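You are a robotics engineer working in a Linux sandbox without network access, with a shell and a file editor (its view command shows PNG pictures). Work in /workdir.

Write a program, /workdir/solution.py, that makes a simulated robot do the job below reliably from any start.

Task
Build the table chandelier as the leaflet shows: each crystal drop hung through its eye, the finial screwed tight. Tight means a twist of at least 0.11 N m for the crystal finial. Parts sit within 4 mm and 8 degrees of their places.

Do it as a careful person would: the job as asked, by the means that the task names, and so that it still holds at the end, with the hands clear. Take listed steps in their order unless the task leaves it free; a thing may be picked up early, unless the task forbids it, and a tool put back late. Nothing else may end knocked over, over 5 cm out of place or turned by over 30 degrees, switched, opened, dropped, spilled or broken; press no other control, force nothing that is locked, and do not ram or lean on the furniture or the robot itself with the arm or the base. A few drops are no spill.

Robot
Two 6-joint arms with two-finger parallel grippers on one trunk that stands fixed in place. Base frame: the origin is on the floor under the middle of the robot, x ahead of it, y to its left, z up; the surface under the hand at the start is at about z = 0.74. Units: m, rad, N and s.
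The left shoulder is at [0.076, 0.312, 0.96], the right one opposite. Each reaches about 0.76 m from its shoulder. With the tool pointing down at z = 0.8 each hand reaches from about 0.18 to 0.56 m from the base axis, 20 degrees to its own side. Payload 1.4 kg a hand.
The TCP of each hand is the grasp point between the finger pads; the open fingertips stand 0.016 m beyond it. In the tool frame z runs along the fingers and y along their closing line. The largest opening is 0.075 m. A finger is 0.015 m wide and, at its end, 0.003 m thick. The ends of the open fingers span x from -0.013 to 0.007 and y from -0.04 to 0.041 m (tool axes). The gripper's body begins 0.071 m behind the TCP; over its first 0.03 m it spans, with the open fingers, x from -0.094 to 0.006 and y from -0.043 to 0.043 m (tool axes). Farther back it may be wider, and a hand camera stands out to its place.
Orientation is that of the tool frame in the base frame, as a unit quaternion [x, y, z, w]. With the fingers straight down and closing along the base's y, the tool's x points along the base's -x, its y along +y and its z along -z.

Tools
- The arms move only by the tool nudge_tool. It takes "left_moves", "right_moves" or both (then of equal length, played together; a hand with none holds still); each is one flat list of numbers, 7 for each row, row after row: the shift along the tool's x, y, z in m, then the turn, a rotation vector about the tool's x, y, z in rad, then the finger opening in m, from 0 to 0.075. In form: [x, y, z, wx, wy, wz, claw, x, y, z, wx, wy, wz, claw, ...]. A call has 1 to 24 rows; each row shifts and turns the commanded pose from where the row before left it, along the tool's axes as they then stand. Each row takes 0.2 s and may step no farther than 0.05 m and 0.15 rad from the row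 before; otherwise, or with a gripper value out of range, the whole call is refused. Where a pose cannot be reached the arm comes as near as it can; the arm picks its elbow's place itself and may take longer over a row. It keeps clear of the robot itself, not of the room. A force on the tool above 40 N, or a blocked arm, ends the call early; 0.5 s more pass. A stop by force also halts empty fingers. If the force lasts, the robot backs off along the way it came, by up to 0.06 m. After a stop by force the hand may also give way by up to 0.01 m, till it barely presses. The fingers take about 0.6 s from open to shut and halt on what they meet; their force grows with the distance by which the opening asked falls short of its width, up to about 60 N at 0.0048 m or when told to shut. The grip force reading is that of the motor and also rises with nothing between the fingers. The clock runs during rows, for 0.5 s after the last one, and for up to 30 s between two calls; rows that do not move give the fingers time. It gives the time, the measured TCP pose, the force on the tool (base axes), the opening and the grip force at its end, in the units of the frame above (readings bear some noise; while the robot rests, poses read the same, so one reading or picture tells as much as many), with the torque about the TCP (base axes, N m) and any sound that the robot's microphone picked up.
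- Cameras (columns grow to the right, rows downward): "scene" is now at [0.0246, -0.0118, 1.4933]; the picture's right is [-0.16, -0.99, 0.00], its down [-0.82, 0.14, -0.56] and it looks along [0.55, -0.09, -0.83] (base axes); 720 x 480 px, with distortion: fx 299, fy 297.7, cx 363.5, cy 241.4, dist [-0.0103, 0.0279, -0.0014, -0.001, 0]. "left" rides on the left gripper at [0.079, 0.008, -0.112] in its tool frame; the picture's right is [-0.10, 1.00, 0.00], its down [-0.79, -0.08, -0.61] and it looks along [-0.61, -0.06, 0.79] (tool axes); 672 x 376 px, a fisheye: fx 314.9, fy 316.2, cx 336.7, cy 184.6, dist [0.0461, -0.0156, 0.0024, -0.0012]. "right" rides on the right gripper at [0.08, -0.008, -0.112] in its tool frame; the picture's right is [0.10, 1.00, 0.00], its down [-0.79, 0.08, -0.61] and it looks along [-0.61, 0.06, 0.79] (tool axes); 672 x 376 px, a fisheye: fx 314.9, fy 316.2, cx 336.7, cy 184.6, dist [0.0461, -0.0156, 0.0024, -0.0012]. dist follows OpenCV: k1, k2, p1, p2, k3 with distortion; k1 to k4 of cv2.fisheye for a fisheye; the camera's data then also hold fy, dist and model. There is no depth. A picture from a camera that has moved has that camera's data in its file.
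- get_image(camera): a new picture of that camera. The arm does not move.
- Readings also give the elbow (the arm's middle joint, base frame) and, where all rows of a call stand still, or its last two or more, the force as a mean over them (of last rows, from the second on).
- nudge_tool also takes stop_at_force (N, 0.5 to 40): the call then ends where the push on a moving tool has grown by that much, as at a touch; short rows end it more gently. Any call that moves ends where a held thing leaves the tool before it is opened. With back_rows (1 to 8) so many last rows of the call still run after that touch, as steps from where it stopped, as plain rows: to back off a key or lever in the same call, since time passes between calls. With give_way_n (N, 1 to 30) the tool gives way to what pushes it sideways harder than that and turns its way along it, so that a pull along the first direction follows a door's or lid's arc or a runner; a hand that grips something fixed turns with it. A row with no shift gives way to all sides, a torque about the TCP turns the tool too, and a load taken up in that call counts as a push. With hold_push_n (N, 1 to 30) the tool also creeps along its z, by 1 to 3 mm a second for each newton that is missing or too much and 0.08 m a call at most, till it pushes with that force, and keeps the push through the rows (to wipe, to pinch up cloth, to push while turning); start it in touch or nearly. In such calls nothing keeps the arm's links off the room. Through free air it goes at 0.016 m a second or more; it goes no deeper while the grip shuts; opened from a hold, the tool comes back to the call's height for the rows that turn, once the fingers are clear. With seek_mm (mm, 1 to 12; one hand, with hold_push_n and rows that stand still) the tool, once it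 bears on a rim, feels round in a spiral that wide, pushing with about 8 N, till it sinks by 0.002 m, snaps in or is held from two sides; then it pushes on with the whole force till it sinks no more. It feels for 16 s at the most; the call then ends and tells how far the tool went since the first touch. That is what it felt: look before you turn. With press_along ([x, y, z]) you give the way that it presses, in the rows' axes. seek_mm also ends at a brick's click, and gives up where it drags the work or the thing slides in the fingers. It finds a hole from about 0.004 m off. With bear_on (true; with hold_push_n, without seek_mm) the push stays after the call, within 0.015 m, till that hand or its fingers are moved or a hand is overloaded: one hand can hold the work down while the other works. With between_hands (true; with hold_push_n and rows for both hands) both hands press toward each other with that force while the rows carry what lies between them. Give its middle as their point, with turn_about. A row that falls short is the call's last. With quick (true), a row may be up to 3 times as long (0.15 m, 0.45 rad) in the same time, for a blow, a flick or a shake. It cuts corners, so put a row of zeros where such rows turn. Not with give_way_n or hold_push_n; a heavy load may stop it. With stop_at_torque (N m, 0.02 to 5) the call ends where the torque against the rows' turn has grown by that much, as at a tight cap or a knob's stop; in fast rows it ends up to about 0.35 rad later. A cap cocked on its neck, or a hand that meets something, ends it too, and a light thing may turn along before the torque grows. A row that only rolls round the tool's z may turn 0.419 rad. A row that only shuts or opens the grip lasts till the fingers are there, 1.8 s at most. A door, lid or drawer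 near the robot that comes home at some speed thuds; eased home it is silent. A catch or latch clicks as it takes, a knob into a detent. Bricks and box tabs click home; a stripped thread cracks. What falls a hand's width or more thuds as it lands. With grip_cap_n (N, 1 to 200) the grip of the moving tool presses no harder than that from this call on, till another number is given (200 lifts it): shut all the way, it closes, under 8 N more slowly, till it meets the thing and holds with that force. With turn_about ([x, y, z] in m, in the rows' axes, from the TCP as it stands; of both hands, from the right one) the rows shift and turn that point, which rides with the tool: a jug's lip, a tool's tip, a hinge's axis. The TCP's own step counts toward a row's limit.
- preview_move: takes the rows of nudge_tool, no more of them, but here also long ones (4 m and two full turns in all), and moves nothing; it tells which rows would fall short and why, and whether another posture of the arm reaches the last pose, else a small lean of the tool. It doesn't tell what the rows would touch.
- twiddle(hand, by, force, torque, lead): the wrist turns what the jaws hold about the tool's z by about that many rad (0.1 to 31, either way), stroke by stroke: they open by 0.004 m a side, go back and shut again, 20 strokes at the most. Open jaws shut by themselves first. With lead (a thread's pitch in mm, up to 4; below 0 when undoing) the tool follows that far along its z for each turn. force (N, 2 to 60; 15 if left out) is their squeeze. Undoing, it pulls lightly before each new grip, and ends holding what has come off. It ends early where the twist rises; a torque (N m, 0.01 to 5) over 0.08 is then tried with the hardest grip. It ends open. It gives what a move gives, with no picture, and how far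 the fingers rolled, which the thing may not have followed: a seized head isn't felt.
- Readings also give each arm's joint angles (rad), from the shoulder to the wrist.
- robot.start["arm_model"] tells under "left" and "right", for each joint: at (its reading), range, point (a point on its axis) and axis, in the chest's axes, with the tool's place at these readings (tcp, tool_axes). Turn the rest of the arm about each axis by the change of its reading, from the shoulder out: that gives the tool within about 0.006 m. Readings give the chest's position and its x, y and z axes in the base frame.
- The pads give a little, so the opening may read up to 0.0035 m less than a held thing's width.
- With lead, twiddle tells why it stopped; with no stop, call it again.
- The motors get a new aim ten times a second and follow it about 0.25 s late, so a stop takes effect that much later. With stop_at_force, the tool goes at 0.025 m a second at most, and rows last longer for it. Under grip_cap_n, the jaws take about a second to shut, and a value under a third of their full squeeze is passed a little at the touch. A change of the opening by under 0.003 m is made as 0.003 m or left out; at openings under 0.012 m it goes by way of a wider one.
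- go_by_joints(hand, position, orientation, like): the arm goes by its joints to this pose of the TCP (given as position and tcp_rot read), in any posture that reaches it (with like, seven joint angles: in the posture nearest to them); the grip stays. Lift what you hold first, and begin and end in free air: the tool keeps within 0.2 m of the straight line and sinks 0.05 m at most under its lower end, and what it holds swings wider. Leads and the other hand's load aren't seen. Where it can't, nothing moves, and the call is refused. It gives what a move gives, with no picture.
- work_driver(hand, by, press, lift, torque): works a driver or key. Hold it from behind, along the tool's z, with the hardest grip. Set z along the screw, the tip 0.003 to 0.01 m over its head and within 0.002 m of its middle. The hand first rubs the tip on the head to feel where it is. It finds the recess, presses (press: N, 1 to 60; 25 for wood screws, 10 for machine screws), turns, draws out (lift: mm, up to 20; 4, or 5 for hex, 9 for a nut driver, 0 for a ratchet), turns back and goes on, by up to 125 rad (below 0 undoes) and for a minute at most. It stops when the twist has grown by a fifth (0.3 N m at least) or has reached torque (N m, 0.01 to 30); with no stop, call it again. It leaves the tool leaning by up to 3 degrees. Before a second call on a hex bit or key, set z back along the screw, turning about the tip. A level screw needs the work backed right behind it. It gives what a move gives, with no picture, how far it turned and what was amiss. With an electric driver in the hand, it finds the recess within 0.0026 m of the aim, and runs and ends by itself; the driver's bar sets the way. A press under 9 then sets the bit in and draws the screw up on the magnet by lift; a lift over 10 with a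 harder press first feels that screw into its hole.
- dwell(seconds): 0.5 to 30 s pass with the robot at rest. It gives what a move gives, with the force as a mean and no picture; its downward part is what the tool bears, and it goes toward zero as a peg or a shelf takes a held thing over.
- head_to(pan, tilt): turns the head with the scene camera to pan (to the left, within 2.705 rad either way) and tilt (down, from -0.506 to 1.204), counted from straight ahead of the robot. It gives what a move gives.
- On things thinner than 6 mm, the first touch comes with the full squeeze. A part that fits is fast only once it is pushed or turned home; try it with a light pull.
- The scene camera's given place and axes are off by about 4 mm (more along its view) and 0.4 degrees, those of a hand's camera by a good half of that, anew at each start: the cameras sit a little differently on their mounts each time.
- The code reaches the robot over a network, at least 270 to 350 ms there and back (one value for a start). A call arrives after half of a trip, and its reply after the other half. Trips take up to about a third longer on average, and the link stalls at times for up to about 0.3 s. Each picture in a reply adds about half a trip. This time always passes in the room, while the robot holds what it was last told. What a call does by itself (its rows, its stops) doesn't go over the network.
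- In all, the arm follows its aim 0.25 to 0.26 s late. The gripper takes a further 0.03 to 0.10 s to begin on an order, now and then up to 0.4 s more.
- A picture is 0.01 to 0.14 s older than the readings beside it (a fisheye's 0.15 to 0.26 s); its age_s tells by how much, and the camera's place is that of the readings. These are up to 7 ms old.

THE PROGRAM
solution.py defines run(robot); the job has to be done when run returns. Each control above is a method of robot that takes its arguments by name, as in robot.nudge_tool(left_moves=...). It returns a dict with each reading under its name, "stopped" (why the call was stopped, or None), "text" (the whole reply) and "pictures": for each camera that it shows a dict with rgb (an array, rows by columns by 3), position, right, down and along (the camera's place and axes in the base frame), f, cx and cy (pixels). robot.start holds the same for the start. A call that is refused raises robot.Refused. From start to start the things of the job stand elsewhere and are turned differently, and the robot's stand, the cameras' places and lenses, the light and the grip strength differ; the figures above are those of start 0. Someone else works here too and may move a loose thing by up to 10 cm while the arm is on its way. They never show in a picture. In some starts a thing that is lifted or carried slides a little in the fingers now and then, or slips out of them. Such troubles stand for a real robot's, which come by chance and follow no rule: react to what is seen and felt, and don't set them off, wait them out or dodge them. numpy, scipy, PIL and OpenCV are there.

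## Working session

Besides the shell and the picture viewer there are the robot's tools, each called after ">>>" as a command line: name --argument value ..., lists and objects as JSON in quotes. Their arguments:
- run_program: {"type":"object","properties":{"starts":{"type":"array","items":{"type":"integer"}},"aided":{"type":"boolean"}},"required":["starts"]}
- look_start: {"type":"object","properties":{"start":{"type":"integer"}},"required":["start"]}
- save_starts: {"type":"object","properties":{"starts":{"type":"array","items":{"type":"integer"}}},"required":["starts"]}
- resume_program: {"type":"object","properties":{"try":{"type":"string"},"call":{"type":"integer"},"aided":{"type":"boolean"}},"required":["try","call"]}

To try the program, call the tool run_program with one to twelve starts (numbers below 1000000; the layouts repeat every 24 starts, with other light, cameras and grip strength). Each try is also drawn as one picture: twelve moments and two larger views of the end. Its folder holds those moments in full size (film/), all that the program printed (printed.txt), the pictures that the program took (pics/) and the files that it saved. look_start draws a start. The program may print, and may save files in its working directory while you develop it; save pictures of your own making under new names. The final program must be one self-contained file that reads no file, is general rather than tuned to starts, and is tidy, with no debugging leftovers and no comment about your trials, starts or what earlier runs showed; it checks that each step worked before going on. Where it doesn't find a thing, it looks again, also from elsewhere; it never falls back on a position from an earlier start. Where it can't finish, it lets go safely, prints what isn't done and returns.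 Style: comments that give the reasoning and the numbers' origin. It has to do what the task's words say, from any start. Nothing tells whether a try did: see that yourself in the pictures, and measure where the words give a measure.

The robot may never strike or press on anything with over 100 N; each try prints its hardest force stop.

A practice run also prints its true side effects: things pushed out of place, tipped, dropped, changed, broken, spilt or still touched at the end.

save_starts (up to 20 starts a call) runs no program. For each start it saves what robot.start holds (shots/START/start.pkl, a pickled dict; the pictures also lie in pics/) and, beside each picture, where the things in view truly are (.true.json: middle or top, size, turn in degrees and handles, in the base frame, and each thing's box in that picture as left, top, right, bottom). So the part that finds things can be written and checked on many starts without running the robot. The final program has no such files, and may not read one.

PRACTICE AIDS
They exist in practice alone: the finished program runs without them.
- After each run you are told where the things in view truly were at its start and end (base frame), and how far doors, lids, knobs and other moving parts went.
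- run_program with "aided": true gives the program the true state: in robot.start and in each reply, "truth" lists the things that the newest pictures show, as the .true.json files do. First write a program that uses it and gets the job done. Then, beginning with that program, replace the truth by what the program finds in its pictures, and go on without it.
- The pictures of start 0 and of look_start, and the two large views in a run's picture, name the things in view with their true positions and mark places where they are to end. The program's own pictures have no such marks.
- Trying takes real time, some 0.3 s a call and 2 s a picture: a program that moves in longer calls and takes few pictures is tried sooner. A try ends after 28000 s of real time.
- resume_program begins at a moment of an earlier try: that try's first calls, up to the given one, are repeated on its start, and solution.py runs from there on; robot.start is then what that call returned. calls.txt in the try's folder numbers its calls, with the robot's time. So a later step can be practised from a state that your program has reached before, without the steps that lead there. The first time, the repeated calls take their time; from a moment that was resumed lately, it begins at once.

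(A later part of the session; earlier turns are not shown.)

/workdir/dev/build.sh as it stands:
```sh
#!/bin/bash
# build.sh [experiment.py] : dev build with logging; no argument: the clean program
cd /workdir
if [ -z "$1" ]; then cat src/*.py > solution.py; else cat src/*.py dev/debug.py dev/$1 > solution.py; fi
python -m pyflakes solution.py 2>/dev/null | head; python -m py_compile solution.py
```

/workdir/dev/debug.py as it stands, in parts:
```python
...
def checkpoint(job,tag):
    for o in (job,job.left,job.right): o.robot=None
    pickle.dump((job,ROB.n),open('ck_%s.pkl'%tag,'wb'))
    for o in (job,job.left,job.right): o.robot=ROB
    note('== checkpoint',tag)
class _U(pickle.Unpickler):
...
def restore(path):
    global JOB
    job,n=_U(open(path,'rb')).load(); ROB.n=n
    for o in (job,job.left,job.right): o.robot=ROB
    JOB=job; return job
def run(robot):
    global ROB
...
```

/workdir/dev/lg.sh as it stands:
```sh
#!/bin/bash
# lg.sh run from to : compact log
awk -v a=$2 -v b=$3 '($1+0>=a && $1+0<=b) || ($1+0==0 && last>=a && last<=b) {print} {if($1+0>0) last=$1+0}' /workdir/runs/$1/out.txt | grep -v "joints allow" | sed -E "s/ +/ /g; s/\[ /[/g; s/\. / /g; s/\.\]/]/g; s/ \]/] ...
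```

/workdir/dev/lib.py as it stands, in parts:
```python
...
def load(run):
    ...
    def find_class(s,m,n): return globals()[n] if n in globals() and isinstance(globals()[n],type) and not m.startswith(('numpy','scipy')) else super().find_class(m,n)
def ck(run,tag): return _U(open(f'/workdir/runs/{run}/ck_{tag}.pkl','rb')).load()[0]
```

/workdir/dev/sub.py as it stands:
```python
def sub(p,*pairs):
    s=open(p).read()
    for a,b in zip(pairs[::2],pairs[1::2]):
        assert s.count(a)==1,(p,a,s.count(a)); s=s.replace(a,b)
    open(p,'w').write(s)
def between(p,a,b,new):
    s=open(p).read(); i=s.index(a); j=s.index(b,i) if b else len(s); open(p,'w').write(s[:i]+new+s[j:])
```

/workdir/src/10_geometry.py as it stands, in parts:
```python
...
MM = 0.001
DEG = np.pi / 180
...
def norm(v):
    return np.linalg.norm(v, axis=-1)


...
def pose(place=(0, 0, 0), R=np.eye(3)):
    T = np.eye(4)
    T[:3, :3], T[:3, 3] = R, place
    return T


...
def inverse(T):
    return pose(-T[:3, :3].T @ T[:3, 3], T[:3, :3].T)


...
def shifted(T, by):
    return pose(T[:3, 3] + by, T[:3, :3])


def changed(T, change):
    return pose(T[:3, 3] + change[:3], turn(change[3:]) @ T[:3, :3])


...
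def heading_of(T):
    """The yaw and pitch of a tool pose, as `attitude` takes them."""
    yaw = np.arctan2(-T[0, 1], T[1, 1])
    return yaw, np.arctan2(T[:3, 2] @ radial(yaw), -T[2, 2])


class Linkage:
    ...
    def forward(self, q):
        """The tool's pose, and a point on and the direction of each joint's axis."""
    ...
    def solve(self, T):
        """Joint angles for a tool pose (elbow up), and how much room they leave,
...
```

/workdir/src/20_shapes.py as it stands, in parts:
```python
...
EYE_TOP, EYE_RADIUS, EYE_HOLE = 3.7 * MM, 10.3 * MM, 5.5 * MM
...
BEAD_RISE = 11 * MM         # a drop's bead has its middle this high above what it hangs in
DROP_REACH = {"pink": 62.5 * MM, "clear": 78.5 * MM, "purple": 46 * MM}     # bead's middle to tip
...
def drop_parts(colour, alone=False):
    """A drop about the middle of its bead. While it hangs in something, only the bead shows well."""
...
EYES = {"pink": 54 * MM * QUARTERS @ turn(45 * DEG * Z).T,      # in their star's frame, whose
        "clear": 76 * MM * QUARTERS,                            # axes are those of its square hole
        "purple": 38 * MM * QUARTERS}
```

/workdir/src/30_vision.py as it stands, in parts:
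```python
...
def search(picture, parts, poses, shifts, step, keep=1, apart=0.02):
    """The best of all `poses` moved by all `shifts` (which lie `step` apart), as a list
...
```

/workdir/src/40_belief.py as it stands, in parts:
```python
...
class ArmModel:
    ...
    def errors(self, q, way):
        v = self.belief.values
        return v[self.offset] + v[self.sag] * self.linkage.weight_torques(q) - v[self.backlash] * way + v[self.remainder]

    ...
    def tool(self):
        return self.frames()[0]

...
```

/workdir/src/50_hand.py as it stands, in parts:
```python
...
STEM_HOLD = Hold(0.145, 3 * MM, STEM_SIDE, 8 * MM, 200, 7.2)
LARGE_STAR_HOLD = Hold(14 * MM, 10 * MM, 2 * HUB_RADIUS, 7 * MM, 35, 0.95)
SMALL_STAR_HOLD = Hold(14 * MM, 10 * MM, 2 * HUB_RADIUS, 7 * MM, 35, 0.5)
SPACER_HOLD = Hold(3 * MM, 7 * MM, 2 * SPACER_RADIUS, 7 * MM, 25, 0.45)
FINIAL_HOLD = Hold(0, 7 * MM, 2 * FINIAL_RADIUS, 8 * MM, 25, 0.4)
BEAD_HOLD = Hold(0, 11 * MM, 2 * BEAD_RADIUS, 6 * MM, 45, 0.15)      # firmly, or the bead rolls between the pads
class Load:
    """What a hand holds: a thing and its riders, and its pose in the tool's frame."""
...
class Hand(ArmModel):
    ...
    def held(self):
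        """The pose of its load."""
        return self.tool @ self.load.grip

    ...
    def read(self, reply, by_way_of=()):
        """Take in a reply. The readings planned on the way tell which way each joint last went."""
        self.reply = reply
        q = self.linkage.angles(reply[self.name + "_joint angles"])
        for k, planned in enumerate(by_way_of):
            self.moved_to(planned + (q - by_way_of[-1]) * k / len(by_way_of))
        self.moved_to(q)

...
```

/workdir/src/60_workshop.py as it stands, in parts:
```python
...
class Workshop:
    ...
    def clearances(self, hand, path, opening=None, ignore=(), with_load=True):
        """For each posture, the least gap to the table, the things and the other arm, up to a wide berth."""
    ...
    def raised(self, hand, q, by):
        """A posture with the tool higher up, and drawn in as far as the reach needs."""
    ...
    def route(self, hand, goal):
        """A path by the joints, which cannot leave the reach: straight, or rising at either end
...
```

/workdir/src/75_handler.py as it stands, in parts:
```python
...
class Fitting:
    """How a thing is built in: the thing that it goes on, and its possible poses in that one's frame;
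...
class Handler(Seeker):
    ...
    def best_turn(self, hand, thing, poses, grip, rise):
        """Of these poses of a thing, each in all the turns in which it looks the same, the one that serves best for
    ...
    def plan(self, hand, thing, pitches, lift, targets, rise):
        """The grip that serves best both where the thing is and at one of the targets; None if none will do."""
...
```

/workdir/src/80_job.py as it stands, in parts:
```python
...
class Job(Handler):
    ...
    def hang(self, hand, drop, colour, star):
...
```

```bash
cd /workdir && grep -n "DONE\|STUDY\|Trouble\|  !" runs/028_start27/out.txt | cut -c1-200 | head -20; n=$(grep "DONE pink" runs/028_start27/out.txt | tail -1 | awk '{print $1}'); W=170 dev/lg.sh 028_start27 $n $((n+34)) | tail -n +6 | head -50
```

```text
48:  26   68.0 STUDY finial [ 337.7 -419.6  758. ] True [ 334.6 -416.1  763.7] tilt 68 dir 102 share 1.00
77:Trouble with the large star: the foot is not where it was believed to be
165: 127  285.5 DONE large star
233: 171  390.7 DONE pink drop
263: 192  437.0 DONE pink drop
276:Trouble with the pink drop: the left hand finds no free way
279:Trouble with the pink drop: the left hand finds no free way
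282:Trouble with the pink drop: the left hand finds no free way
285:Trouble with the pink drop: the left hand finds no free way
288:Trouble with the pink drop: the left hand finds no free way
291:Trouble with the pink drop: the left hand finds no free way
294:Trouble with the pink drop: the left hand finds no free way
297:Trouble with the pink drop: the left hand finds no free way
 192 437.0 DONE pink drop
 192 437.0 plan pink drop [-17 10] cpu 47
 193 439.6 claw l (0.0294,) -> 0.0292 0.0
 194 443.6 mv l 11 at [487 200 878] [-17 10] err [0.2 0.1 1] [0.2 0 0] w 0.00 tw -0.01
 195 443.6 see 195_left rack 0.78 332/837 sd [1.1 0.9 0.9] d [-0.5 -0.2 -0.6] [0 0.1 -0.1]
 195 443.6 see 195_left pink drop 1.00 31/31 sd [0.7 0.7 0.7] d [-0.2 0 -0.1] [0 0 0]
 196 447.0 mv l 7 at [487 200 833] [-17 10] err [0.7 -0.3 1.5] [0 -0.2 -0] w 0.00 tw -0.01
 197 447.0 see 197_left pink drop 0.95 36/38 sd [0.7 0.7 0.8] d [-0.3 -0.5 -0.2] [0 0.1 -0.1]
 198 449.4 mv l 2 at [487 200 833] [-16 10] err [-0.1 0.5 0.5] [0 -0.1 -0.2] w 0.00 tw 0.02
 199 451.3 claw l (0, 45) -> 0.0164 42.8
 200 455.5 mv l 13 at [487 200 871] [-17 10] err [0.4 0.1 1.2] [-0.1 -0.1 -0.1] w 0.15 tw 0.03
 201 458.9 mv l 10 at [487 200 900] [-17 10] err [0.4 -0.3 0.8] [0 0.1 -0.1] w 0.15 tw -0.02
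 202 458.9 see 202_left see_load 0.68 38/79 sd [1 0.6 1] d [0 -0.2 -0.1] [-1 -1.4 -0]
Trouble with the pink drop: the left hand finds no free way
 202 458.9 WITHDRAW left pink drop 0.0164
 203 461.4 WITHDRAW right None 0.0397
Trouble with the pink drop: the left hand finds no free way
 204 462.4 WITHDRAW left pink drop 0.0164
 205 464.4 WITHDRAW right None 0.0397
Trouble with the pink drop: the left hand finds no free way
 206 465.4 WITHDRAW left pink drop 0.0164
 207 467.4 WITHDRAW right None 0.0397
Trouble with the pink drop: the left hand finds no free way
 208 468.4 WITHDRAW left pink drop 0.0164
 209 470.5 WITHDRAW right None 0.0397
Trouble with the pink drop: the left hand finds no free way
 210 471.5 WITHDRAW left pink drop 0.0164
 211 473.5 WITHDRAW right None 0.0397
Trouble with the pink drop: the left hand finds no free way
 212 474.6 WITHDRAW left pink drop 0.0164
 213 476.5 WITHDRAW right None 0.0397
Trouble with the pink drop: the left hand finds no free way
 214 477.6 WITHDRAW left pink drop 0.0164
 215 479.5 WITHDRAW right None 0.0397
Trouble with the pink drop: the left hand finds no free way
Gave up: the pink drop could not be put in place
 216 480.5 WITHDRAW left pink drop 0.0164
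 218 487.4 mv l 15 at [356 240 839] [-7 10] err [-0.5 -2.3 -0.8] [-0.3 0 -0.4] w 0.15 tw -0.03
 219 487.4 see 219_left mat 1.00 60/71 sd [2.2 1.2 1.7] d [1.6 1.6 -1.9] [0.2 0.1 0.2]
 219 487.4 see 219_left see_load 0.81 44/71 sd [1 0.5 1] d [0.4 -0.4 0.1] [-1 -1.7 0]
 220 490.2 mv l 4 at [356 241 820] [-7 10] err [0.6 -0.4 0.6] [-0.1 -0.3 -0.1] w 0.15 tw -0.00
 221 493.2 mv l 8 at [356 241 812] [-7 10] err [-0.1 -0.1 1.4] [-0.1 -0.2 -0.1] w 0.15 tw 0.05
 223 495.5 claw l (0.0294,) -> 0.0294 0.1
 224 498.3 mv l 7 at [356 240 859] [-7 10] err [0.1 -0.2 0.4] [0 -0.1 -0.1] w 0.00 tw -0.00
 225 502.7 mv l 14 at [220 530 1000] [45 -0] err [0.4 -0.7 -0.8] [-0.1 0 0.2] w 0.00 tw -0.01
 225 502.7 WITHDRAW right None 0.0397
Not done: the small star is not in place; the spacer is not in place; the finial is not in place; the purple drop is not in place; the purple drop is not in place; the pu
```

```bash
cd /workdir && for s in 28 30 35 41 45; do echo "== $s"; n=$(grep "plan finial" runs/028_start$s/out.txt | tail -1 | awk '{print $1}'); W=110 dev/lg.sh 028_start$s $n 900 | awk '/claw r \(0.0464/{c++} c==1' | grep "at \[[0-9 -]* 95[0-9]\]\|Trouble" | cut -d' ' -f2,6-20; done
```

```text
== 28
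507 12 at [415 -47 955] [36 20] err [1 -0.2 4.8] [0 -0.4 -0.1] w
511 11 at [418 -52 955] [36 20] err [0.6 0.3 3.1] [0.1 -0.4 -0.1] w
516 9 at [418 -53 955] [36 20] err [1 1.7 3.4] [0.3 -0.7 -0] w
519 10 at [417 -52 955] [36 20] err [1.6 0.7 3.5] [0.4 -0.8 -0] w
524 8 at [420 -53 955] [36 20] err [0 0.4 3.6] [0.2 -0.4 -0] w
529 10 at [418 -50 955] [36 20] err [0.5 -0.7 4.1] [0.1 -0.2 -0.1] w
537 9 at [420 -51 955] [36 20] err [-1.1 -0.1 3.9] [-0.2 0 0.1] w
with finial does not find the thread
549 9 at [415 -48 955] [36 21] err [1 0.8 6.4] [0.3 -0.7 0.3] w
553 10 at [419 -52 955] [36 21] err [1.2 0.5 4.3] [0.2 -0.2 -0.1] w
556 8 at [418 -54 955] [36 21] err [0.8 1.3 3.9] [0.2 -0.5 0] w
== 30
526 10 at [355 -36 957] [40 12] err [0.5 -0.2 5.5] [0.4 -0.6 0] w
529 10 at [359 -41 957] [40 12] err [-0.2 0.1 2.9] [-0.3 -0.4 0.1] w
== 35
504 10 at [414 -47 955] [36 22] err [0.6 0.6 6] [0.2 -0.3 0] w
508 9 at [418 -52 955] [36 22] err [1.7 -0.2 4.3] [0.2 -0.4 -0.2] w
511 9 at [418 -54 955] [36 22] err [1.7 1 3.6] [0.3 -0.7 0.2] w
== 41
480 10 at [413 34 953] [41 24] err [-0.5 0.1 5.9] [0.3 -0.4 -0] w
483 7 at [417 30 953] [41 24] err [-0.5 0.7 3.3] [0.4 -0.4 -0] w
== 45
465 9 at [364 -39 955] [40 12] err [0.7 0.7 5.2] [0.4 -0.3 0.1] w
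470 9 at [368 -44 955] [40 12] err [0.1 0.6 2.4] [0.1 -0.1 -0] w
```

```bash
cd /workdir && cat > dev/r1.py <<'EOF'
exec(open('/workdir/dev/lib.py').read())
job=ck('028_start27','192'); hand=job.left; drop=job.drops['pink'][2]; star=job.large_star; colour='pink'
taken = [o.seat[:3, 3] for o in job.drops[colour] if o.seat is not None]
places = [eye + (EYE_TOP + BEAD_RISE) * Z for eye in EYES[colour]]
seats = [pose(place) for place in places if all(norm(place - other) > 10 * MM for other in taken)]
depth = DROP_REACH[colour] - BEAD_RISE
F=Fitting(star, seats, -DROP_REACH[colour] * Z, [depth, depth - 11 * MM, 0], [star, job.foot],(20, 30, 10, 40, 50, 60), short=1.5 * MM)
grip=job.plan(hand,drop,F.pitches,depth+.015,F.targets,F.rise)
T0=shifted(drop.pose@grip,(depth+.015)*Z); q,room=hand.solve(T0); hand.q=q-hand.errors(q,hand.last_way); print(hand.tool[:3,3],room)
drop.parts=drop_parts('pink',True); hand.load=Load([drop],drop.parts,inverse(grip)); hand.reply=dict(hand.reply,left_gripper_width=0.0164)
sc,T=job.best_turn(hand,drop,F.targets,grip,F.rise); F.seat=inverse(star.pose)@T; G=F.goal(hand,F.rise)
goal,room=hand.solve(G); print(sc,G[:3,3],np.array(heading_of(G))/DEG,room,hand.true_q,goal,hand.linkage.limits.T)
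print(job.clearances(hand,[hand.true_q,goal])*1e3)
start=hand.true_q
for up,down in [(0,0),(0.04,0.04),(0.09,0.09),(0.16,0.16),(0.24,0.24),(0.16,0.04),(0.04,0.16)]:
    corners = np.array([start, job.raised(hand, start, up), job.raised(hand, goal, down), goal])
    path = np.vstack([np.linspace(a, b, int(np.abs(b - a).max() / 0.04) + 1, endpoint=False) for a, b in zip(corners, corners[1:])] + [goal])
    print(up,down,[(hand.linkage.forward(c)[0][:3,3]*1e3).round().tolist() for c in corners[1:3]],(job.clearances(hand,path)*1e3).round().astype(int)[::2])
EOF
python dev/r1.py
```

```text
[0.49 0.2  0.9 ] 0.4889019706816522
0.901326096150165 [ 0.37 -0.02  0.94] [-22.4    9.95] 0.3153381402172326 [-0.24  0.65  1.28  1.05  1.59  0.05] [-0.8   0.67  1.1   1.22  1.51 -0.4 ] [[-3.02 -1.54  0.03 -1.54  0.03 -2.06]
 [ 2.58  2.06  3.05  1.54  3.11  2.06]]
[14.98 23.51]
0 0 [[475.0, 200.0, 897.0], [357.0, -15.0, 936.0]] [15 17 22 27 30 30 30 30 24]
0.04 0.04 [[475.0, 200.0, 937.0], [358.0, -15.0, 976.0]] [15 30 30 30 30 30 30 30 30 30 30 30 30]
0.09 0.09 [[476.0, 200.0, 987.0], [302.0, 43.0, 1026.0]] [15 30 30 30 30 30 30 30 30 30 30 30 30 30 30 30 30 24]
0.16 0.16 [[475.0, 200.0, 897.0], [357.0, -15.0, 936.0]] [15 17 22 27 30 30 30 30 24]
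0.24 0.24 [[475.0, 200.0, 897.0], [357.0, -15.0, 936.0]] [15 17 22 27 30 30 30 30 24]
0.16 0.04 [[475.0, 200.0, 897.0], [358.0, -15.0, 976.0]] [15 20 30 30 30 30 30 30 30 30 30 24]
0.04 0.16 [[475.0, 200.0, 937.0], [357.0, -15.0, 936.0]] [15 30 30 30 30 30 30 30 30 26 24]
```

```bash
cd /workdir && cat >> dev/r1.py <<'EOF'
print('----')
D=pickle.load(open('/workdir/runs/028_start27/dbg.pkl','rb'))
hand.load.grip=inverse(hand.tool)@changed(hand.held,np.r_[0,-0.0002,-0.0001,-1*DEG,-1.4*DEG,0])
for t in F.targets:
    sc,T=job.best_turn(hand,drop,[t],inverse(hand.load.grip),F.rise); F.seat=inverse(star.pose)@T; G=F.goal(hand,F.rise)
    goal,room=hand.solve(G); print('%.2f'%sc,G[:3,3],np.array(heading_of(G))/DEG,'%.2f'%room,job.clearances(hand,[hand.true_q,goal])*1e3,job.route(hand,goal) is not None)
print([(t.name,(t.place*1e3).round().tolist()) for t in job.things if t.name in('foot','large star','finial')],job.right.tool[:3,3])
EOF
python dev/r1.py | sed -n '/----/,$p'; sed -n 1,3p runs/028_start27/calls.txt; grep -n "^ *20[2-4] " runs/028_start27/calls.txt | cut -c1-200; W=170 dev/lg.sh 028_start27 128 192 | grep "plan\|mv l 1[0-9]" | cut -c1-90
```

```text
----
0.79 [ 0.27 -0.04  0.94] [-132.41    8.34] 0.32 [14.91 23.53] True
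0.77 [ 0.37 -0.02  0.94] [-32.41   8.31] 0.27 [14.91 23.58] True
[('foot', [319.0, -29.0, 740.0]), ('large star', [319.0, -29.0, 834.0]), ('finial', [335.0, -416.0, 764.0])] [ 0.22 -0.53  1.  ]
1 0.9 s go_by_joints
2 1.9 s go_by_joints
3 5.3 s nudge_tool
202:202 459.2 s get_image
203:203 461.4 s go_by_joints
204:204 462.4 s go_by_joints
 130 300.0 mv l 16 at [402 193 953] [-16 15] err [0.3 -0.3 1.7] [-0.2 -0.2 0] w 0.00 tw -0
 142 326.4 mv l 11 at [486 176 874] [14 0] err [0.1 0.6 0.9] [0.1 0.1 0] w 0.00 tw -0.04
 144 332.0 mv l 15 at [276 -18 914] [-22 30] err [-2.2 -1.5 -0.5] [-0.1 0.1 -0.4] w 0.00 t
 146 337.5 mv l 10 at [319 17 914] [-97 30] err [1.3 0.4 0.3] [0.2 -0.1 0.2] w 0.00 tw 0.0
 149 341.8 plan pink drop [-27 20] cpu 42
 151 348.1 mv l 11 at [446 122 877] [-27 20] err [-1.7 -1.8 -0.6] [0.2 0.2 0] w 0.00 tw 0.
 157 359.9 mv l 13 at [446 123 870] [-27 20] err [-0.6 0.2 -0.8] [0.1 0.1 0] w 0.15 tw 0.0
 158 363.4 mv l 10 at [446 123 899] [-27 20] err [-0.2 0.7 -1.4] [0.2 0.1 -0] w 0.15 tw 0.
 160 369.8 mv l 19 at [328 -77 936] [-64 18] err [0.4 -0.1 2.1] [-0.2 -0.3 0.4] w 0.15 tw 
 165 379.3 mv l 15 at [328 -76 900] [-64 21] err [0.6 0.2 0.1] [0 0.2 -0.1] w 0.15 tw -0.0
 166 383.6 mv l 14 at [329 -77 858] [-62 21] err [1.1 1.4 1.6] [0 -0.2 -0.3] w 0.15 tw -0.
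 171 390.7 plan pink drop [-17 20] cpu 44
 173 397.1 mv l 13 at [465 161 878] [-17 20] err [1 -0.1 0.3] [0.2 -0.1 -0.4] w 0.00 tw 0.
 178 407.2 mv l 13 at [465 161 870] [-17 20] err [-0.1 0.3 0.3] [0.1 0.1 -0.3] w 0.15 tw -
 179 410.8 mv l 10 at [465 161 900] [-17 20] err [0.2 -0.2 -0] [0.1 0.1 -0.3] w 0.15 tw 0.
 181 416.5 mv l 17 at [304 28 936] [-70 21] err [0.2 0.3 0.1] [-0.1 0 0.2] w 0.15 tw 0.00
 186 425.6 mv l 14 at [304 28 900] [-70 20] err [0.5 0.1 0.2] [0 0.1 -0] w 0.15 tw -0.04
 187 429.9 mv l 14 at [306 27 859] [-72 20] err [0.4 -0.7 1.2] [-0.2 0 0] w 0.15 tw -0.01
 192 437.0 plan pink drop [-17 10] cpu 47
```

```bash
cd /workdir && cat > dev/x1.py <<'EOF'
def experiment(robot):
    job=restore('/workdir/runs/028_start27/ck_192.pkl')
    try: job.hang(job.left,job.drops['pink'][2],'pink',job.large_star)
    except Trouble: traceback.print_exc(file=sys.stdout)
    checkpoint(job,'fail')
EOF
dev/build.sh x1.py
```

```text
(no output)
```

>>> resume_program --try "028_start27" --call 192

```text
start 27: the program ran to its end; ended at 486 s after 22 calls; force stops 0; side effects: none; picture: runs/029_start27/film.png
truly, at the start (base frame, m): chandelier foot middle [0.521, -0.048, 0.835], turned -104.0 degrees; large star middle [0.508, -0.308, 0.759], turned -47.0 degrees; crystal spacer middle [0.415, -0.394, 0.775], turned -92.0 degrees; small star middle [0.379, -0.285, 0.759], turned -47.0 degrees; clear crystal drop middle [0.571, 0.21, 0.804], turned -116.0 degrees; clear crystal drop middle [0.552, 0.171, 0.804], turned -116.0 degrees; clear crystal drop middle [0.532, 0.131, 0.804], turned -116.0 degrees; clear crystal drop middle [0.513, 0.092, 0.804], turned -116.0 degrees; pink crystal drop middle [0.504, 0.243, 0.796],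 turned -116.0 degrees; pink crystal drop middle [0.485, 0.204, 0.796], turned -116.0 degrees; pink crystal drop middle [0.465, 0.164, 0.796], turned -116.0 degrees; pink crystal drop middle [0.446, 0.125, 0.796], turned -116.0 degrees; purple crystal drop middle [0.437, 0.276, 0.788], turned -116.0 degrees; purple crystal drop middle [0.417, 0.237, 0.788], turned -116.0 degrees; purple crystal drop middle [0.398, 0.197, 0.788], turned -116.0 degrees; purple crystal drop middle [0.378, 0.158, 0.788], turned -116.0 degrees
truly, at the end (base frame, m): chandelier foot middle [0.317, -0.025, 0.835], turned -124.0 degrees; large star middle [0.317, -0.024, 0.844], turned 57.0 degrees; crystal spacer middle [0.415, -0.394, 0.775], turned -92.0 degrees; small star middle [0.379, -0.285, 0.759], turned -47.0 degrees; clear crystal drop middle [0.571, 0.21, 0.804], turned -116.0 degrees; clear crystal drop middle [0.552, 0.171, 0.804], turned -116.0 degrees; clear crystal drop middle [0.532, 0.131, 0.804], turned -116.0 degrees; clear crystal drop middle [0.513, 0.092, 0.804], turned -116.0 degrees; pink crystal drop middle [0.504, 0.243, 0.796], turned -116.0 degrees; pink crystal drop middle [0.37, -0.012, 0.824], turned -122.0 degrees; pink crystal drop middle [0.306, 0.027, 0.824], turned -177.0 degrees; pink crystal drop middle [0.328, -0.078, 0.824], turned -155.0 degrees; purple crystal drop middle [0.437, 0.276, 0.788], turned -116.0 degrees; purple crystal drop middle [0.417, 0.237, 0.788], turned -116.0 degrees; purple crystal drop middle [0.398, 0.197, 0.788], turned -116.0 degrees; purple crystal drop middle [0.378, 0.158, 0.788], turned -116.0 degrees
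END ok calls 214 pics 6 t 485.4 cpu 3
```

```bash
cd /workdir && tail -22 runs/029_start27/out.txt | grep -v "^    " | cut -c1-150; python - <<'EOF'
s=open('/workdir/dev/r1.py').read()
s=s.replace("ck('028_start27','192')","ck('029_start27','fail')")
a=s.index('grip=job.plan'); b=s.index('sc,T=job.best_turn(hand,drop,F.targets,grip')
s=s[:a]+'grip=inverse(hand.load.grip)\n'+s[b:s.index("print('----')")]
exec(s)
EOF
```

```text
 198  449.0   mv l 2 at [487. 200. 833.] [-17.  10.] err [-0.2  0.3  0.5] [ 0.1 -0.   0. ] dq [-0. -2.  1.  0. -1.  0.] b [ 1.  0.  2. -2.  2.  0.] f 
 199  450.9   claw l (0, 45) -> 0.0164 42.6
 200  455.0   mv l 13 at [487. 200. 870.] [-17.  10.] err [0.5 0.  0.7] [ 0.  -0.  -0.1] dq [ 0.  1. -5.  4. -0.  2.] b [ 1.  0.  2. -3.  2.  0.] f [ 
 201  458.5   mv l 10 at [487. 200. 900.] [-17.  10.] err [ 0.3 -0.2 -0.1] [ 0.   0.  -0.1] dq [-1.  2. -3.  1. -0.  2.] b [ 1.  0.  2. -3.  2.  0.] f
 202  458.5   see 202_left see_load 1.00 20/38 sd [1.  0.6 1. ] d [0.5 0.3 0.1] [-0.  0.  0.]
 203  464.1   mv l 16 at [368. -16. 936.] [-22.  10.] err [0.2 0.2 1.3] [-0.1  0.  -0. ] dq [ 1. -1. -3.  3.  2.  2.] b [ 1.  0.  2. -3.  2. -0.] f [ 
 204  464.1   see 204_left foot 0.83 29/61 sd [1.1 1.1 0.8] d [ 0.1 -0.5  0.3] [-0.  -0.1 -0.2]
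 204  464.1   see 204_left large star 0.99 170/235 sd [0.6 0.6 0.6] d [ 0.1 -0.4  0.7] [-0.1 -0.  -0.1]
 205  466.5   mv l 2 at [369. -16. 920.] [-22.   9.] err [-0.3  0.5 -2.1] [0.2 0.3 0. ] dq [1. 4. 1. 1. 1. 0.] b [ 1. -0.  2. -3.  1. -0.] f [ 6. 10. 
 206  468.4   mv l 2 at [369. -16. 922.] [-22.   9.] err [ 0.1  0.5 -2.5] [ 0.3  0.2 -0.1] dq [-0.  6. -0. -0. -1.  3.] b [ 1. -0.  2. -3.  1. -0.] f 
 207  468.4   see 207_left foot 0.75 36/66 sd [0.7 0.7 0.6] d [ 0.5  0.9 -0.3] [ 0.1 -0.  -0. ]
 207  468.4   see 207_left large star 0.93 169/250 sd [0.5 0.5 0.5] d [0.1 0.3 0.5] [-0.  0.  0.]
 207  468.4   see 207_left see_load 1.00 20/38 sd [0.9 0.6 1. ] d [ 0.4 -0.   0.2] [-0.  -0.1  0. ]
 208  473.7   mv l 16 at [368. -15. 900.] [-22.  10.] err [-0.2 -0.8  0.7] [-0.2 -0.1 -0.1] dq [-1. -3.  2. -3.  1. -0.] b [ 1. -0.  2. -3.  1. -0.] f
 209  478.0   mv l 14 at [369. -16. 859.] [-22.  10.] err [ 0.4 -0.3  0.4] [-0.2 -0.1 -0.1] dq [ 0. -1.  1. -3.  1.  3.] b [ 1. -0.  2. -3.  1. -0.] f
 210  480.2   mv l 3 at [369. -16. 857.] [-22.  10.] err [ 0.2 -0.5  2.3] [-0.2 -0.1 -0. ] dq [ 0. -3. -4.  4.  1. -0.] b [ 1. -0.  2. -3.  1. -0.] f 
 212  482.5   claw l (0.0294,) -> 0.0294 0.0
 213  485.4   mv l 7 at [370. -16. 904.] [-22.  10.] err [-0.2  0.2  1.4] [-0.1 -0.  -0. ] dq [ 1. -4.  2.  0.  1.  1.] b [ 1. -0.  2. -3.  1. -0.] f 
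 214  485.4   see 214_left large star 0.94 153/232 sd [0.9 0.8 0.8] d [-0.9 -0.1 -0.2] [-0.1  0.1 -1. ]
 214  485.4   see 214_left foot 0.77 44/81 sd [0.6 0.6 0.5] d [-0.5 -0.1 -0.1] [ 0.  0. -0.]
 214  485.4   see 214_left pink drop 1.00 30/30 sd [0.7 0.7 0.6] d [ 0.3  1.  -0.1] [0.  0.  0.6]
 214  485.4 == checkpoint failTraceback (most recent call last):
  File "<stdin>", line 5, in <module>
  File "<string>", line 8, in <module>
AttributeError: 'NoneType' object has no attribute 'grip'
```

```bash
cd /workdir && python - <<'EOF'
import sys; sys.path.insert(0,'dev')
from sub import *
relink='''
def relink(job):
    for t in job.things:
        if t.hold: t.hold={'foot':STEM_HOLD,'large star':LARGE_STAR_HOLD,'small star':SMALL_STAR_HOLD,'spacer':SPACER_HOLD,'finial':FINIAL_HOLD}.get(t.name,BEAD_HOLD)
    return job
'''
sub('dev/debug.py',"    JOB=job; return job\n","    JOB=relink(job); return job"+relink)
sub('dev/lib.py',"def ck(run,tag): return _U(open(f'/workdir/runs/{run}/ck_{tag}.pkl','rb')).load()[0]","def ck(run,tag): return relink(_U(open(f'/workdir/runs/{run}/ck_{tag}.pkl','rb')).load()[0])"+relink)
s=open('dev/r1.py').read()
s=s[:s.index('sc,T=job.best_turn(hand,drop,F.targets,grip')]+'''
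G0=hand.held.copy(); rng=np.random.default_rng(0)
for k in range(14):
    hand.load.grip=inverse(hand.tool)@changed(G0,np.r_[rng.normal(0,0.0004,3),np.array([-1,-1.4,0])*DEG+rng.normal(0,0.3*DEG,3)])
    sc,T=job.best_turn(hand,drop,F.targets,inverse(hand.load.grip),F.rise); F.seat=inverse(star.pose)@T; G=F.goal(hand,F.rise)
    goal,room=hand.solve(G); print('%.2f'%sc,G[:3,3],np.array(heading_of(G))/DEG,'%.2f'%room,job.clearances(hand,[hand.true_q,goal])*1e3,job.route(hand,goal) is not None)
'''
open('dev/r1.py','w').write(s)
EOF
python dev/r1.py
```

```text
[0.49 0.2  0.9 ] 0.4889019706816522
0.76 [ 0.27 -0.04  0.94] [-132.51    8.2 ] 0.32 [15.27 23.53] False
0.77 [ 0.27 -0.04  0.94] [-132.42    8.06] 0.33 [14.75 23.53] True
0.79 [ 0.27 -0.04  0.94] [-132.31    8.12] 0.32 [14.52 23.53] True
0.78 [ 0.37 -0.02  0.94] [-32.5    8.24] 0.27 [14.96 23.58] True
0.79 [ 0.27 -0.04  0.94] [-132.48    8.13] 0.32 [14.73 23.53] True
0.80 [ 0.27 -0.04  0.94] [-132.51    8.45] 0.32 [14.94 23.53] False
0.78 [ 0.37 -0.02  0.94] [-32.85   8.08] 0.27 [15.33 23.58] True
0.75 [ 0.37 -0.02  0.94] [-32.99   8.7 ] 0.28 [15.11 23.58] True
0.76 [ 0.27 -0.04  0.94] [-142.61    8.25] 0.31 [15.16 23.48] False
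0.78 [ 0.27 -0.04  0.94] [-132.2     8.06] 0.31 [15.19 23.53] False
0.75 [ 0.27 -0.04  0.94] [-132.33    8.4 ] 0.33 [15.71 23.53] True
0.75 [ 0.27 -0.04  0.94] [-142.62    8.18] 0.32 [15.28 23.48] False
0.75 [ 0.27 -0.04  0.93] [-142.69    8.05] 0.31 [15.76 23.48] False
0.75 [ 0.27 -0.04  0.94] [-142.08    8.19] 0.31 [15.09 23.48] False
```

```bash
cd /workdir && cat >> dev/r1.py <<'EOF'
start=hand.true_q
for up,down in [(0,0),(0.04,0.04),(0.09,0.09)]:
    corners = np.array([start, job.raised(hand, start, up), job.raised(hand, goal, down), goal])
    path = np.vstack([np.linspace(a, b, int(np.abs(b - a).max() / 0.04) + 1, endpoint=False) for a, b in zip(corners, corners[1:])] + [goal])
    c=job.clearances(hand,path); k=c.argmin(); T=hand.linkage.forward(path[k])[0]
    print(up,down,(c*1e3).round().astype(int)[::3],T[:3,3],np.array(heading_of(T))/DEG,path[k])
print(start,goal)
EOF
python dev/r1.py | tail -4
```

```text
0 0 [15 17 21 25 28 30 30 16 12 14  0 16 23] [ 0.3  -0.01  0.93] [-123.72    8.2 ] [-0.96  0.49  1.39  1.2   1.7   1.19]
0.04 0.04 [15 30 30 30 30 30 30 30 30 30 27  6 23 30 30] [ 0.3  -0.01  0.97] [-123.72    8.2 ] [-0.96  0.49  1.23  1.36  1.7   1.19]
0.09 0.09 [15 30 30 30 30 30 30 30 30 30 30 30 30  7  9 23] [ 0.3  -0.01  0.95] [-123.72    8.2 ] [-0.96  0.49  1.33  1.26  1.7   1.19]
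[-0.24  0.65  1.28  1.05  1.59  0.05] [-1.09  0.46  1.41  1.23  1.72  1.39]
```

```bash
cd /workdir && cat > dev/st.py <<'EOF'
# statistics over run logs: st.py 026 028 ...
import sys,glob,re,numpy as np,collections
np.set_printoptions(linewidth=200,suppress=True,precision=2)
num=lambda s:[float(x) for x in re.findall(r'-?\d+\.?\d*',s)]
for r in sys.argv[1:]:
  for f in sorted(glob.glob(f'/workdir/runs/{r}*/out.txt')):
    L=open(f).read().split('\n'); name=f.split('/')[-2]; out=[]; thing=''
    for l in L:
        if ' plan ' in l: thing=' '.join(l.split()[3:5])[:9]
        m=re.search(r'see (\d+)_\w+ see_load (\S+) (\d+)/(\d+) sd .*? d (.*)',l)
        if m:
            d=np.array(num(m[5]))
            if float(m[2])<0.55 or np.abs(d[:3]).max()>2.0 or np.abs(d[3:]).max()>3.5: out.append(f'{m[1]} {thing} {m[2]} {d}')
        if '  ! ' in l: out.append(l.strip()[:100])
    tw=[(l.split()[0],num(l.split('tw')[1])[0]) for l in L if ' mv r' in l and ' tw ' in l]
    k=[i for i,(n,t) in enumerate(tw) if t>0.14]
    print(name,'| tw>0.14:',' '.join('%s:%.2f'%tw[i] for i in k[-9:]))
    for o in out[:8]: print('     ',o)
EOF
python dev/st.py 026 028
```

```text
026_start0 | tw>0.14: 729:0.15 741:0.26 742:0.27 743:0.24
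      079 large sta 0.52 [ 0.1 -0.2  0.9  0.2  0.3 -0.1]
      314 spacer [- 0.85 [-2.6  0.4 -4.2  0.6  0.7  0. ]
      319 spacer [- 0.45 [ 0.7 -2.  -1.5 -2.1  1.9 -0. ]
026_start1 | tw>0.14: 745:0.34 746:0.32 747:0.34
026_start19 | tw>0.14: 714:0.28 715:0.30 716:0.29
026_start4 | tw>0.14: 
      140 pink drop 0.50 [-0.   0.1 -0.5  0.2 -2.3  0. ]
      514 1211.0   ! nudge_tool None heard: thud
026_start6 | tw>0.14: 
      308 clear dro 0.60 [ 0.   0.1  0.1 -2.1 -3.6  0. ]
      541 1246.9   ! nudge_tool stopped in row 5 (right hand): the held thing left the tool; the commanded
      572 1317.3   ! nudge_tool stopped in row 8 (right hand): the held thing left the tool; the commanded
026_start8 | tw>0.14: 698:0.20 699:0.27 700:0.22
028_start27 | tw>0.14: 
      112 large sta 0.55 [ 0.2 -1.1 -3.  -0.6 -0.6 -0.7]
028_start28 | tw>0.14: 802:0.38 803:0.33 804:0.28
      141 pink drop 0.54 [ 0.3 -0.  -0.3  0.1 -2.8  0. ]
028_start30 | tw>0.14: 745:0.23 746:0.31 747:0.26
      478 finial [ 0.36 [ 0.2  0.1 -0.8  0.  -0.7  0.2]
028_start35 | tw>0.14: 650:0.15 749:0.39 750:0.36 751:0.25
028_start41 | tw>0.14: 513:0.15 644:0.18 658:0.15 702:0.17 741:0.15 754:0.26 755:0.25 756:0.25
      140 pink drop 0.51 [ 0.   0.1 -0.3  0.9 -1.3 -0. ]
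028_start45 | tw>0.14: 707:0.17 708:0.24 709:0.22
```

```bash
cd /workdir && cat > dev/tw.py <<'EOF'
import sys,glob,re,numpy as np
for r in sys.argv[1:]:
  for f in sorted(glob.glob(f'/workdir/runs/{r}*/out.txt')):
    L=open(f).read().split('\n'); S=[]; on=False; k=max([i for i,l in enumerate(L) if 'plan finial' in l] or [1e9])
    if k>1e8: continue
    for l in L[k:]:
        if 'claw r (0, 25)' in l: on=True; S.append([])
        elif 'claw r' in l: on=False
        elif on and ' mv r' in l: S[-1].append((float(l.split('tw')[1]),re.findall(r'\[(.*?)\]',l)[1].split(),float(l.split()[1])))
    S=S[1:]
    if len(S)<4: continue
    free=np.array([t for s in S[:-2] for t,_,_ in s]); tot=sum(abs(float(s[0][1][0])-float(s[-1][1][0]))+20 for s in S)
    print(f.split('/')[-2],'pitch',S[0][0][1][1],'strokes',len(S),'x',len(S[0]),'turns %.1f'%(tot/360),'%.0fs'%(S[-1][-1][2]-S[0][0][2]),'free %.3f sd %.3f max %.2f'%(free.mean(),free.std(),free.max()),'| last',' '.join('%.2f'%t for s in S[-2:] for t,_,_ in s)[-45:])
EOF
python dev/tw.py 026 028; W=150 dev/lg.sh 026_start0 311 325 | grep -v "see.*\(foot\|star\|mat\)"; python dev/v.py 026_start0 312 314 319 326 s=1.5 c=4 b=230,70,450,330
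```

```text
026_start0 pitch 10. strokes 15 x 8 turns 6.3 615s free 0.008 sd 0.031 max 0.08 | last  0.01 0.05 0.13 0.10 0.15 0.12 0.26 0.27 0.24
026_start1 pitch 10. strokes 14 x 8 turns 6.1 573s free 0.035 sd 0.045 max 0.14 | last  0.00 0.01 0.02 0.04 0.09 0.13 0.34 0.32 0.34
026_start19 pitch 15. strokes 19 x 6 turns 6.1 603s free 0.022 sd 0.041 max 0.11 | last  0.09 0.04 0.08 0.10 0.05 0.07 0.28 0.30 0.29
026_start8 pitch 10. strokes 14 x 8 turns 6.2 591s free 0.016 sd 0.033 max 0.09 | last 0.04 0.04 0.01 -0.01 0.04 0.12 0.20 0.27 0.22
028_start28 pitch 20. strokes 19 x 6 turns 6.2 614s free 0.029 sd 0.041 max 0.14 | last .08 0.06 -0.03 -0.07 0.03 0.12 0.38 0.33 0.28
028_start30 pitch 10. strokes 14 x 8 turns 6.1 561s free 0.021 sd 0.034 max 0.09 | last  0.07 0.02 0.03 0.03 0.04 0.05 0.23 0.31 0.26
028_start35 pitch 15. strokes 19 x 6 turns 6.2 586s free 0.015 sd 0.046 max 0.15 | last 0.03 0.06 -0.03 0.00 0.03 0.12 0.39 0.36 0.25
028_start41 pitch 25. strokes 19 x 6 turns 6.2 656s free 0.018 sd 0.056 max 0.18 | last 0.04 0.15 0.04 0.11 -0.13 0.14 0.26 0.25 0.25
028_start45 pitch 10. strokes 14 x 8 turns 6.1 603s free 0.015 sd 0.031 max 0.11 | last 0.04 -0.01 0.02 0.02 0.08 0.09 0.17 0.24 0.22
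 311 706.1 see 311_right spacer 0.78 76/97 sd [0.8 0.6 0.7] d [0 0.5 0] [0 0 0.1]
 312 708.9 claw r (0, 25) -> 0.0279 21.8
 313 712.7 mv r 12 at [405 -399 819] [-20 20] err [0.3 -0.1 0.8] [0 -0.1 -0] w 0.45 tw 0.02
 314 712.7 see 314_right see_load 0.85 52/98 sd [1 0.6 1] d [-2.6 0.4 -4.2] [0.6 0.7 0]
 314 712.7 inhand crystal [0.3 2.2 15] tilt 1 believed [4.6 -0.5 13.2] tilt 0.9 open 0.0276
 315 718.2 mv r 16 at [428 -176 935] [17 21] err [1.2 0 2.7] [0 -0.2 -0.1] w 0.45 tw 0.04
 316 722.6 mv r 15 at [316 -29 993] [47 21] err [0.6 1.3 1.7] [0.3 -0.2 -0.1] w 0.45 tw 0.02
 318 724.9 mv r 2 at [316 -29 977] [46 21] err [-0.3 -0.3 -0.3] [-0.1 0.1 0] w 0.45 tw 0.02
 319 724.9 see 319_right see_load 0.45 27/98 sd [0.8 0.8 1] d [0.7 -2 -1.5] [-2.1 1.9 -0]
 319 724.9 inhand crystal [-1.1 1 15.2] tilt 1 believed [2.2 -1.8 11.2] tilt 2.3 open 0.0276
 320 727.3 mv r 2 at [314 -29 970] [46 21] err [0.3 0.4 0.6] [0 0 0.1] w 0.45 tw -0.04
 321 731.6 mv r 14 at [314 -29 955] [46 23] err [0 0.3 1.4] [0 0 0] w 0.45 tw -0.01
 322 735.6 mv r 13 at [314 -29 941] [46 23] err [0 -1.5 -0.9] [-0.3 0 -0.2] w 0.45 tw 0.04
 323 740.4 mv r 17 at [314 -29 887] [46 23] err [-0.6 -1.7 5.4] [-0.3 0.1 -0.1] w 0.45 tw -0.04
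 324 742.6 mv r 4 at [314 -29 885] [46 23] err [-0.8 -1.1 6.8] [-0.3 0 -0] w 0.45 tw 0.00
no 312
no 326
```

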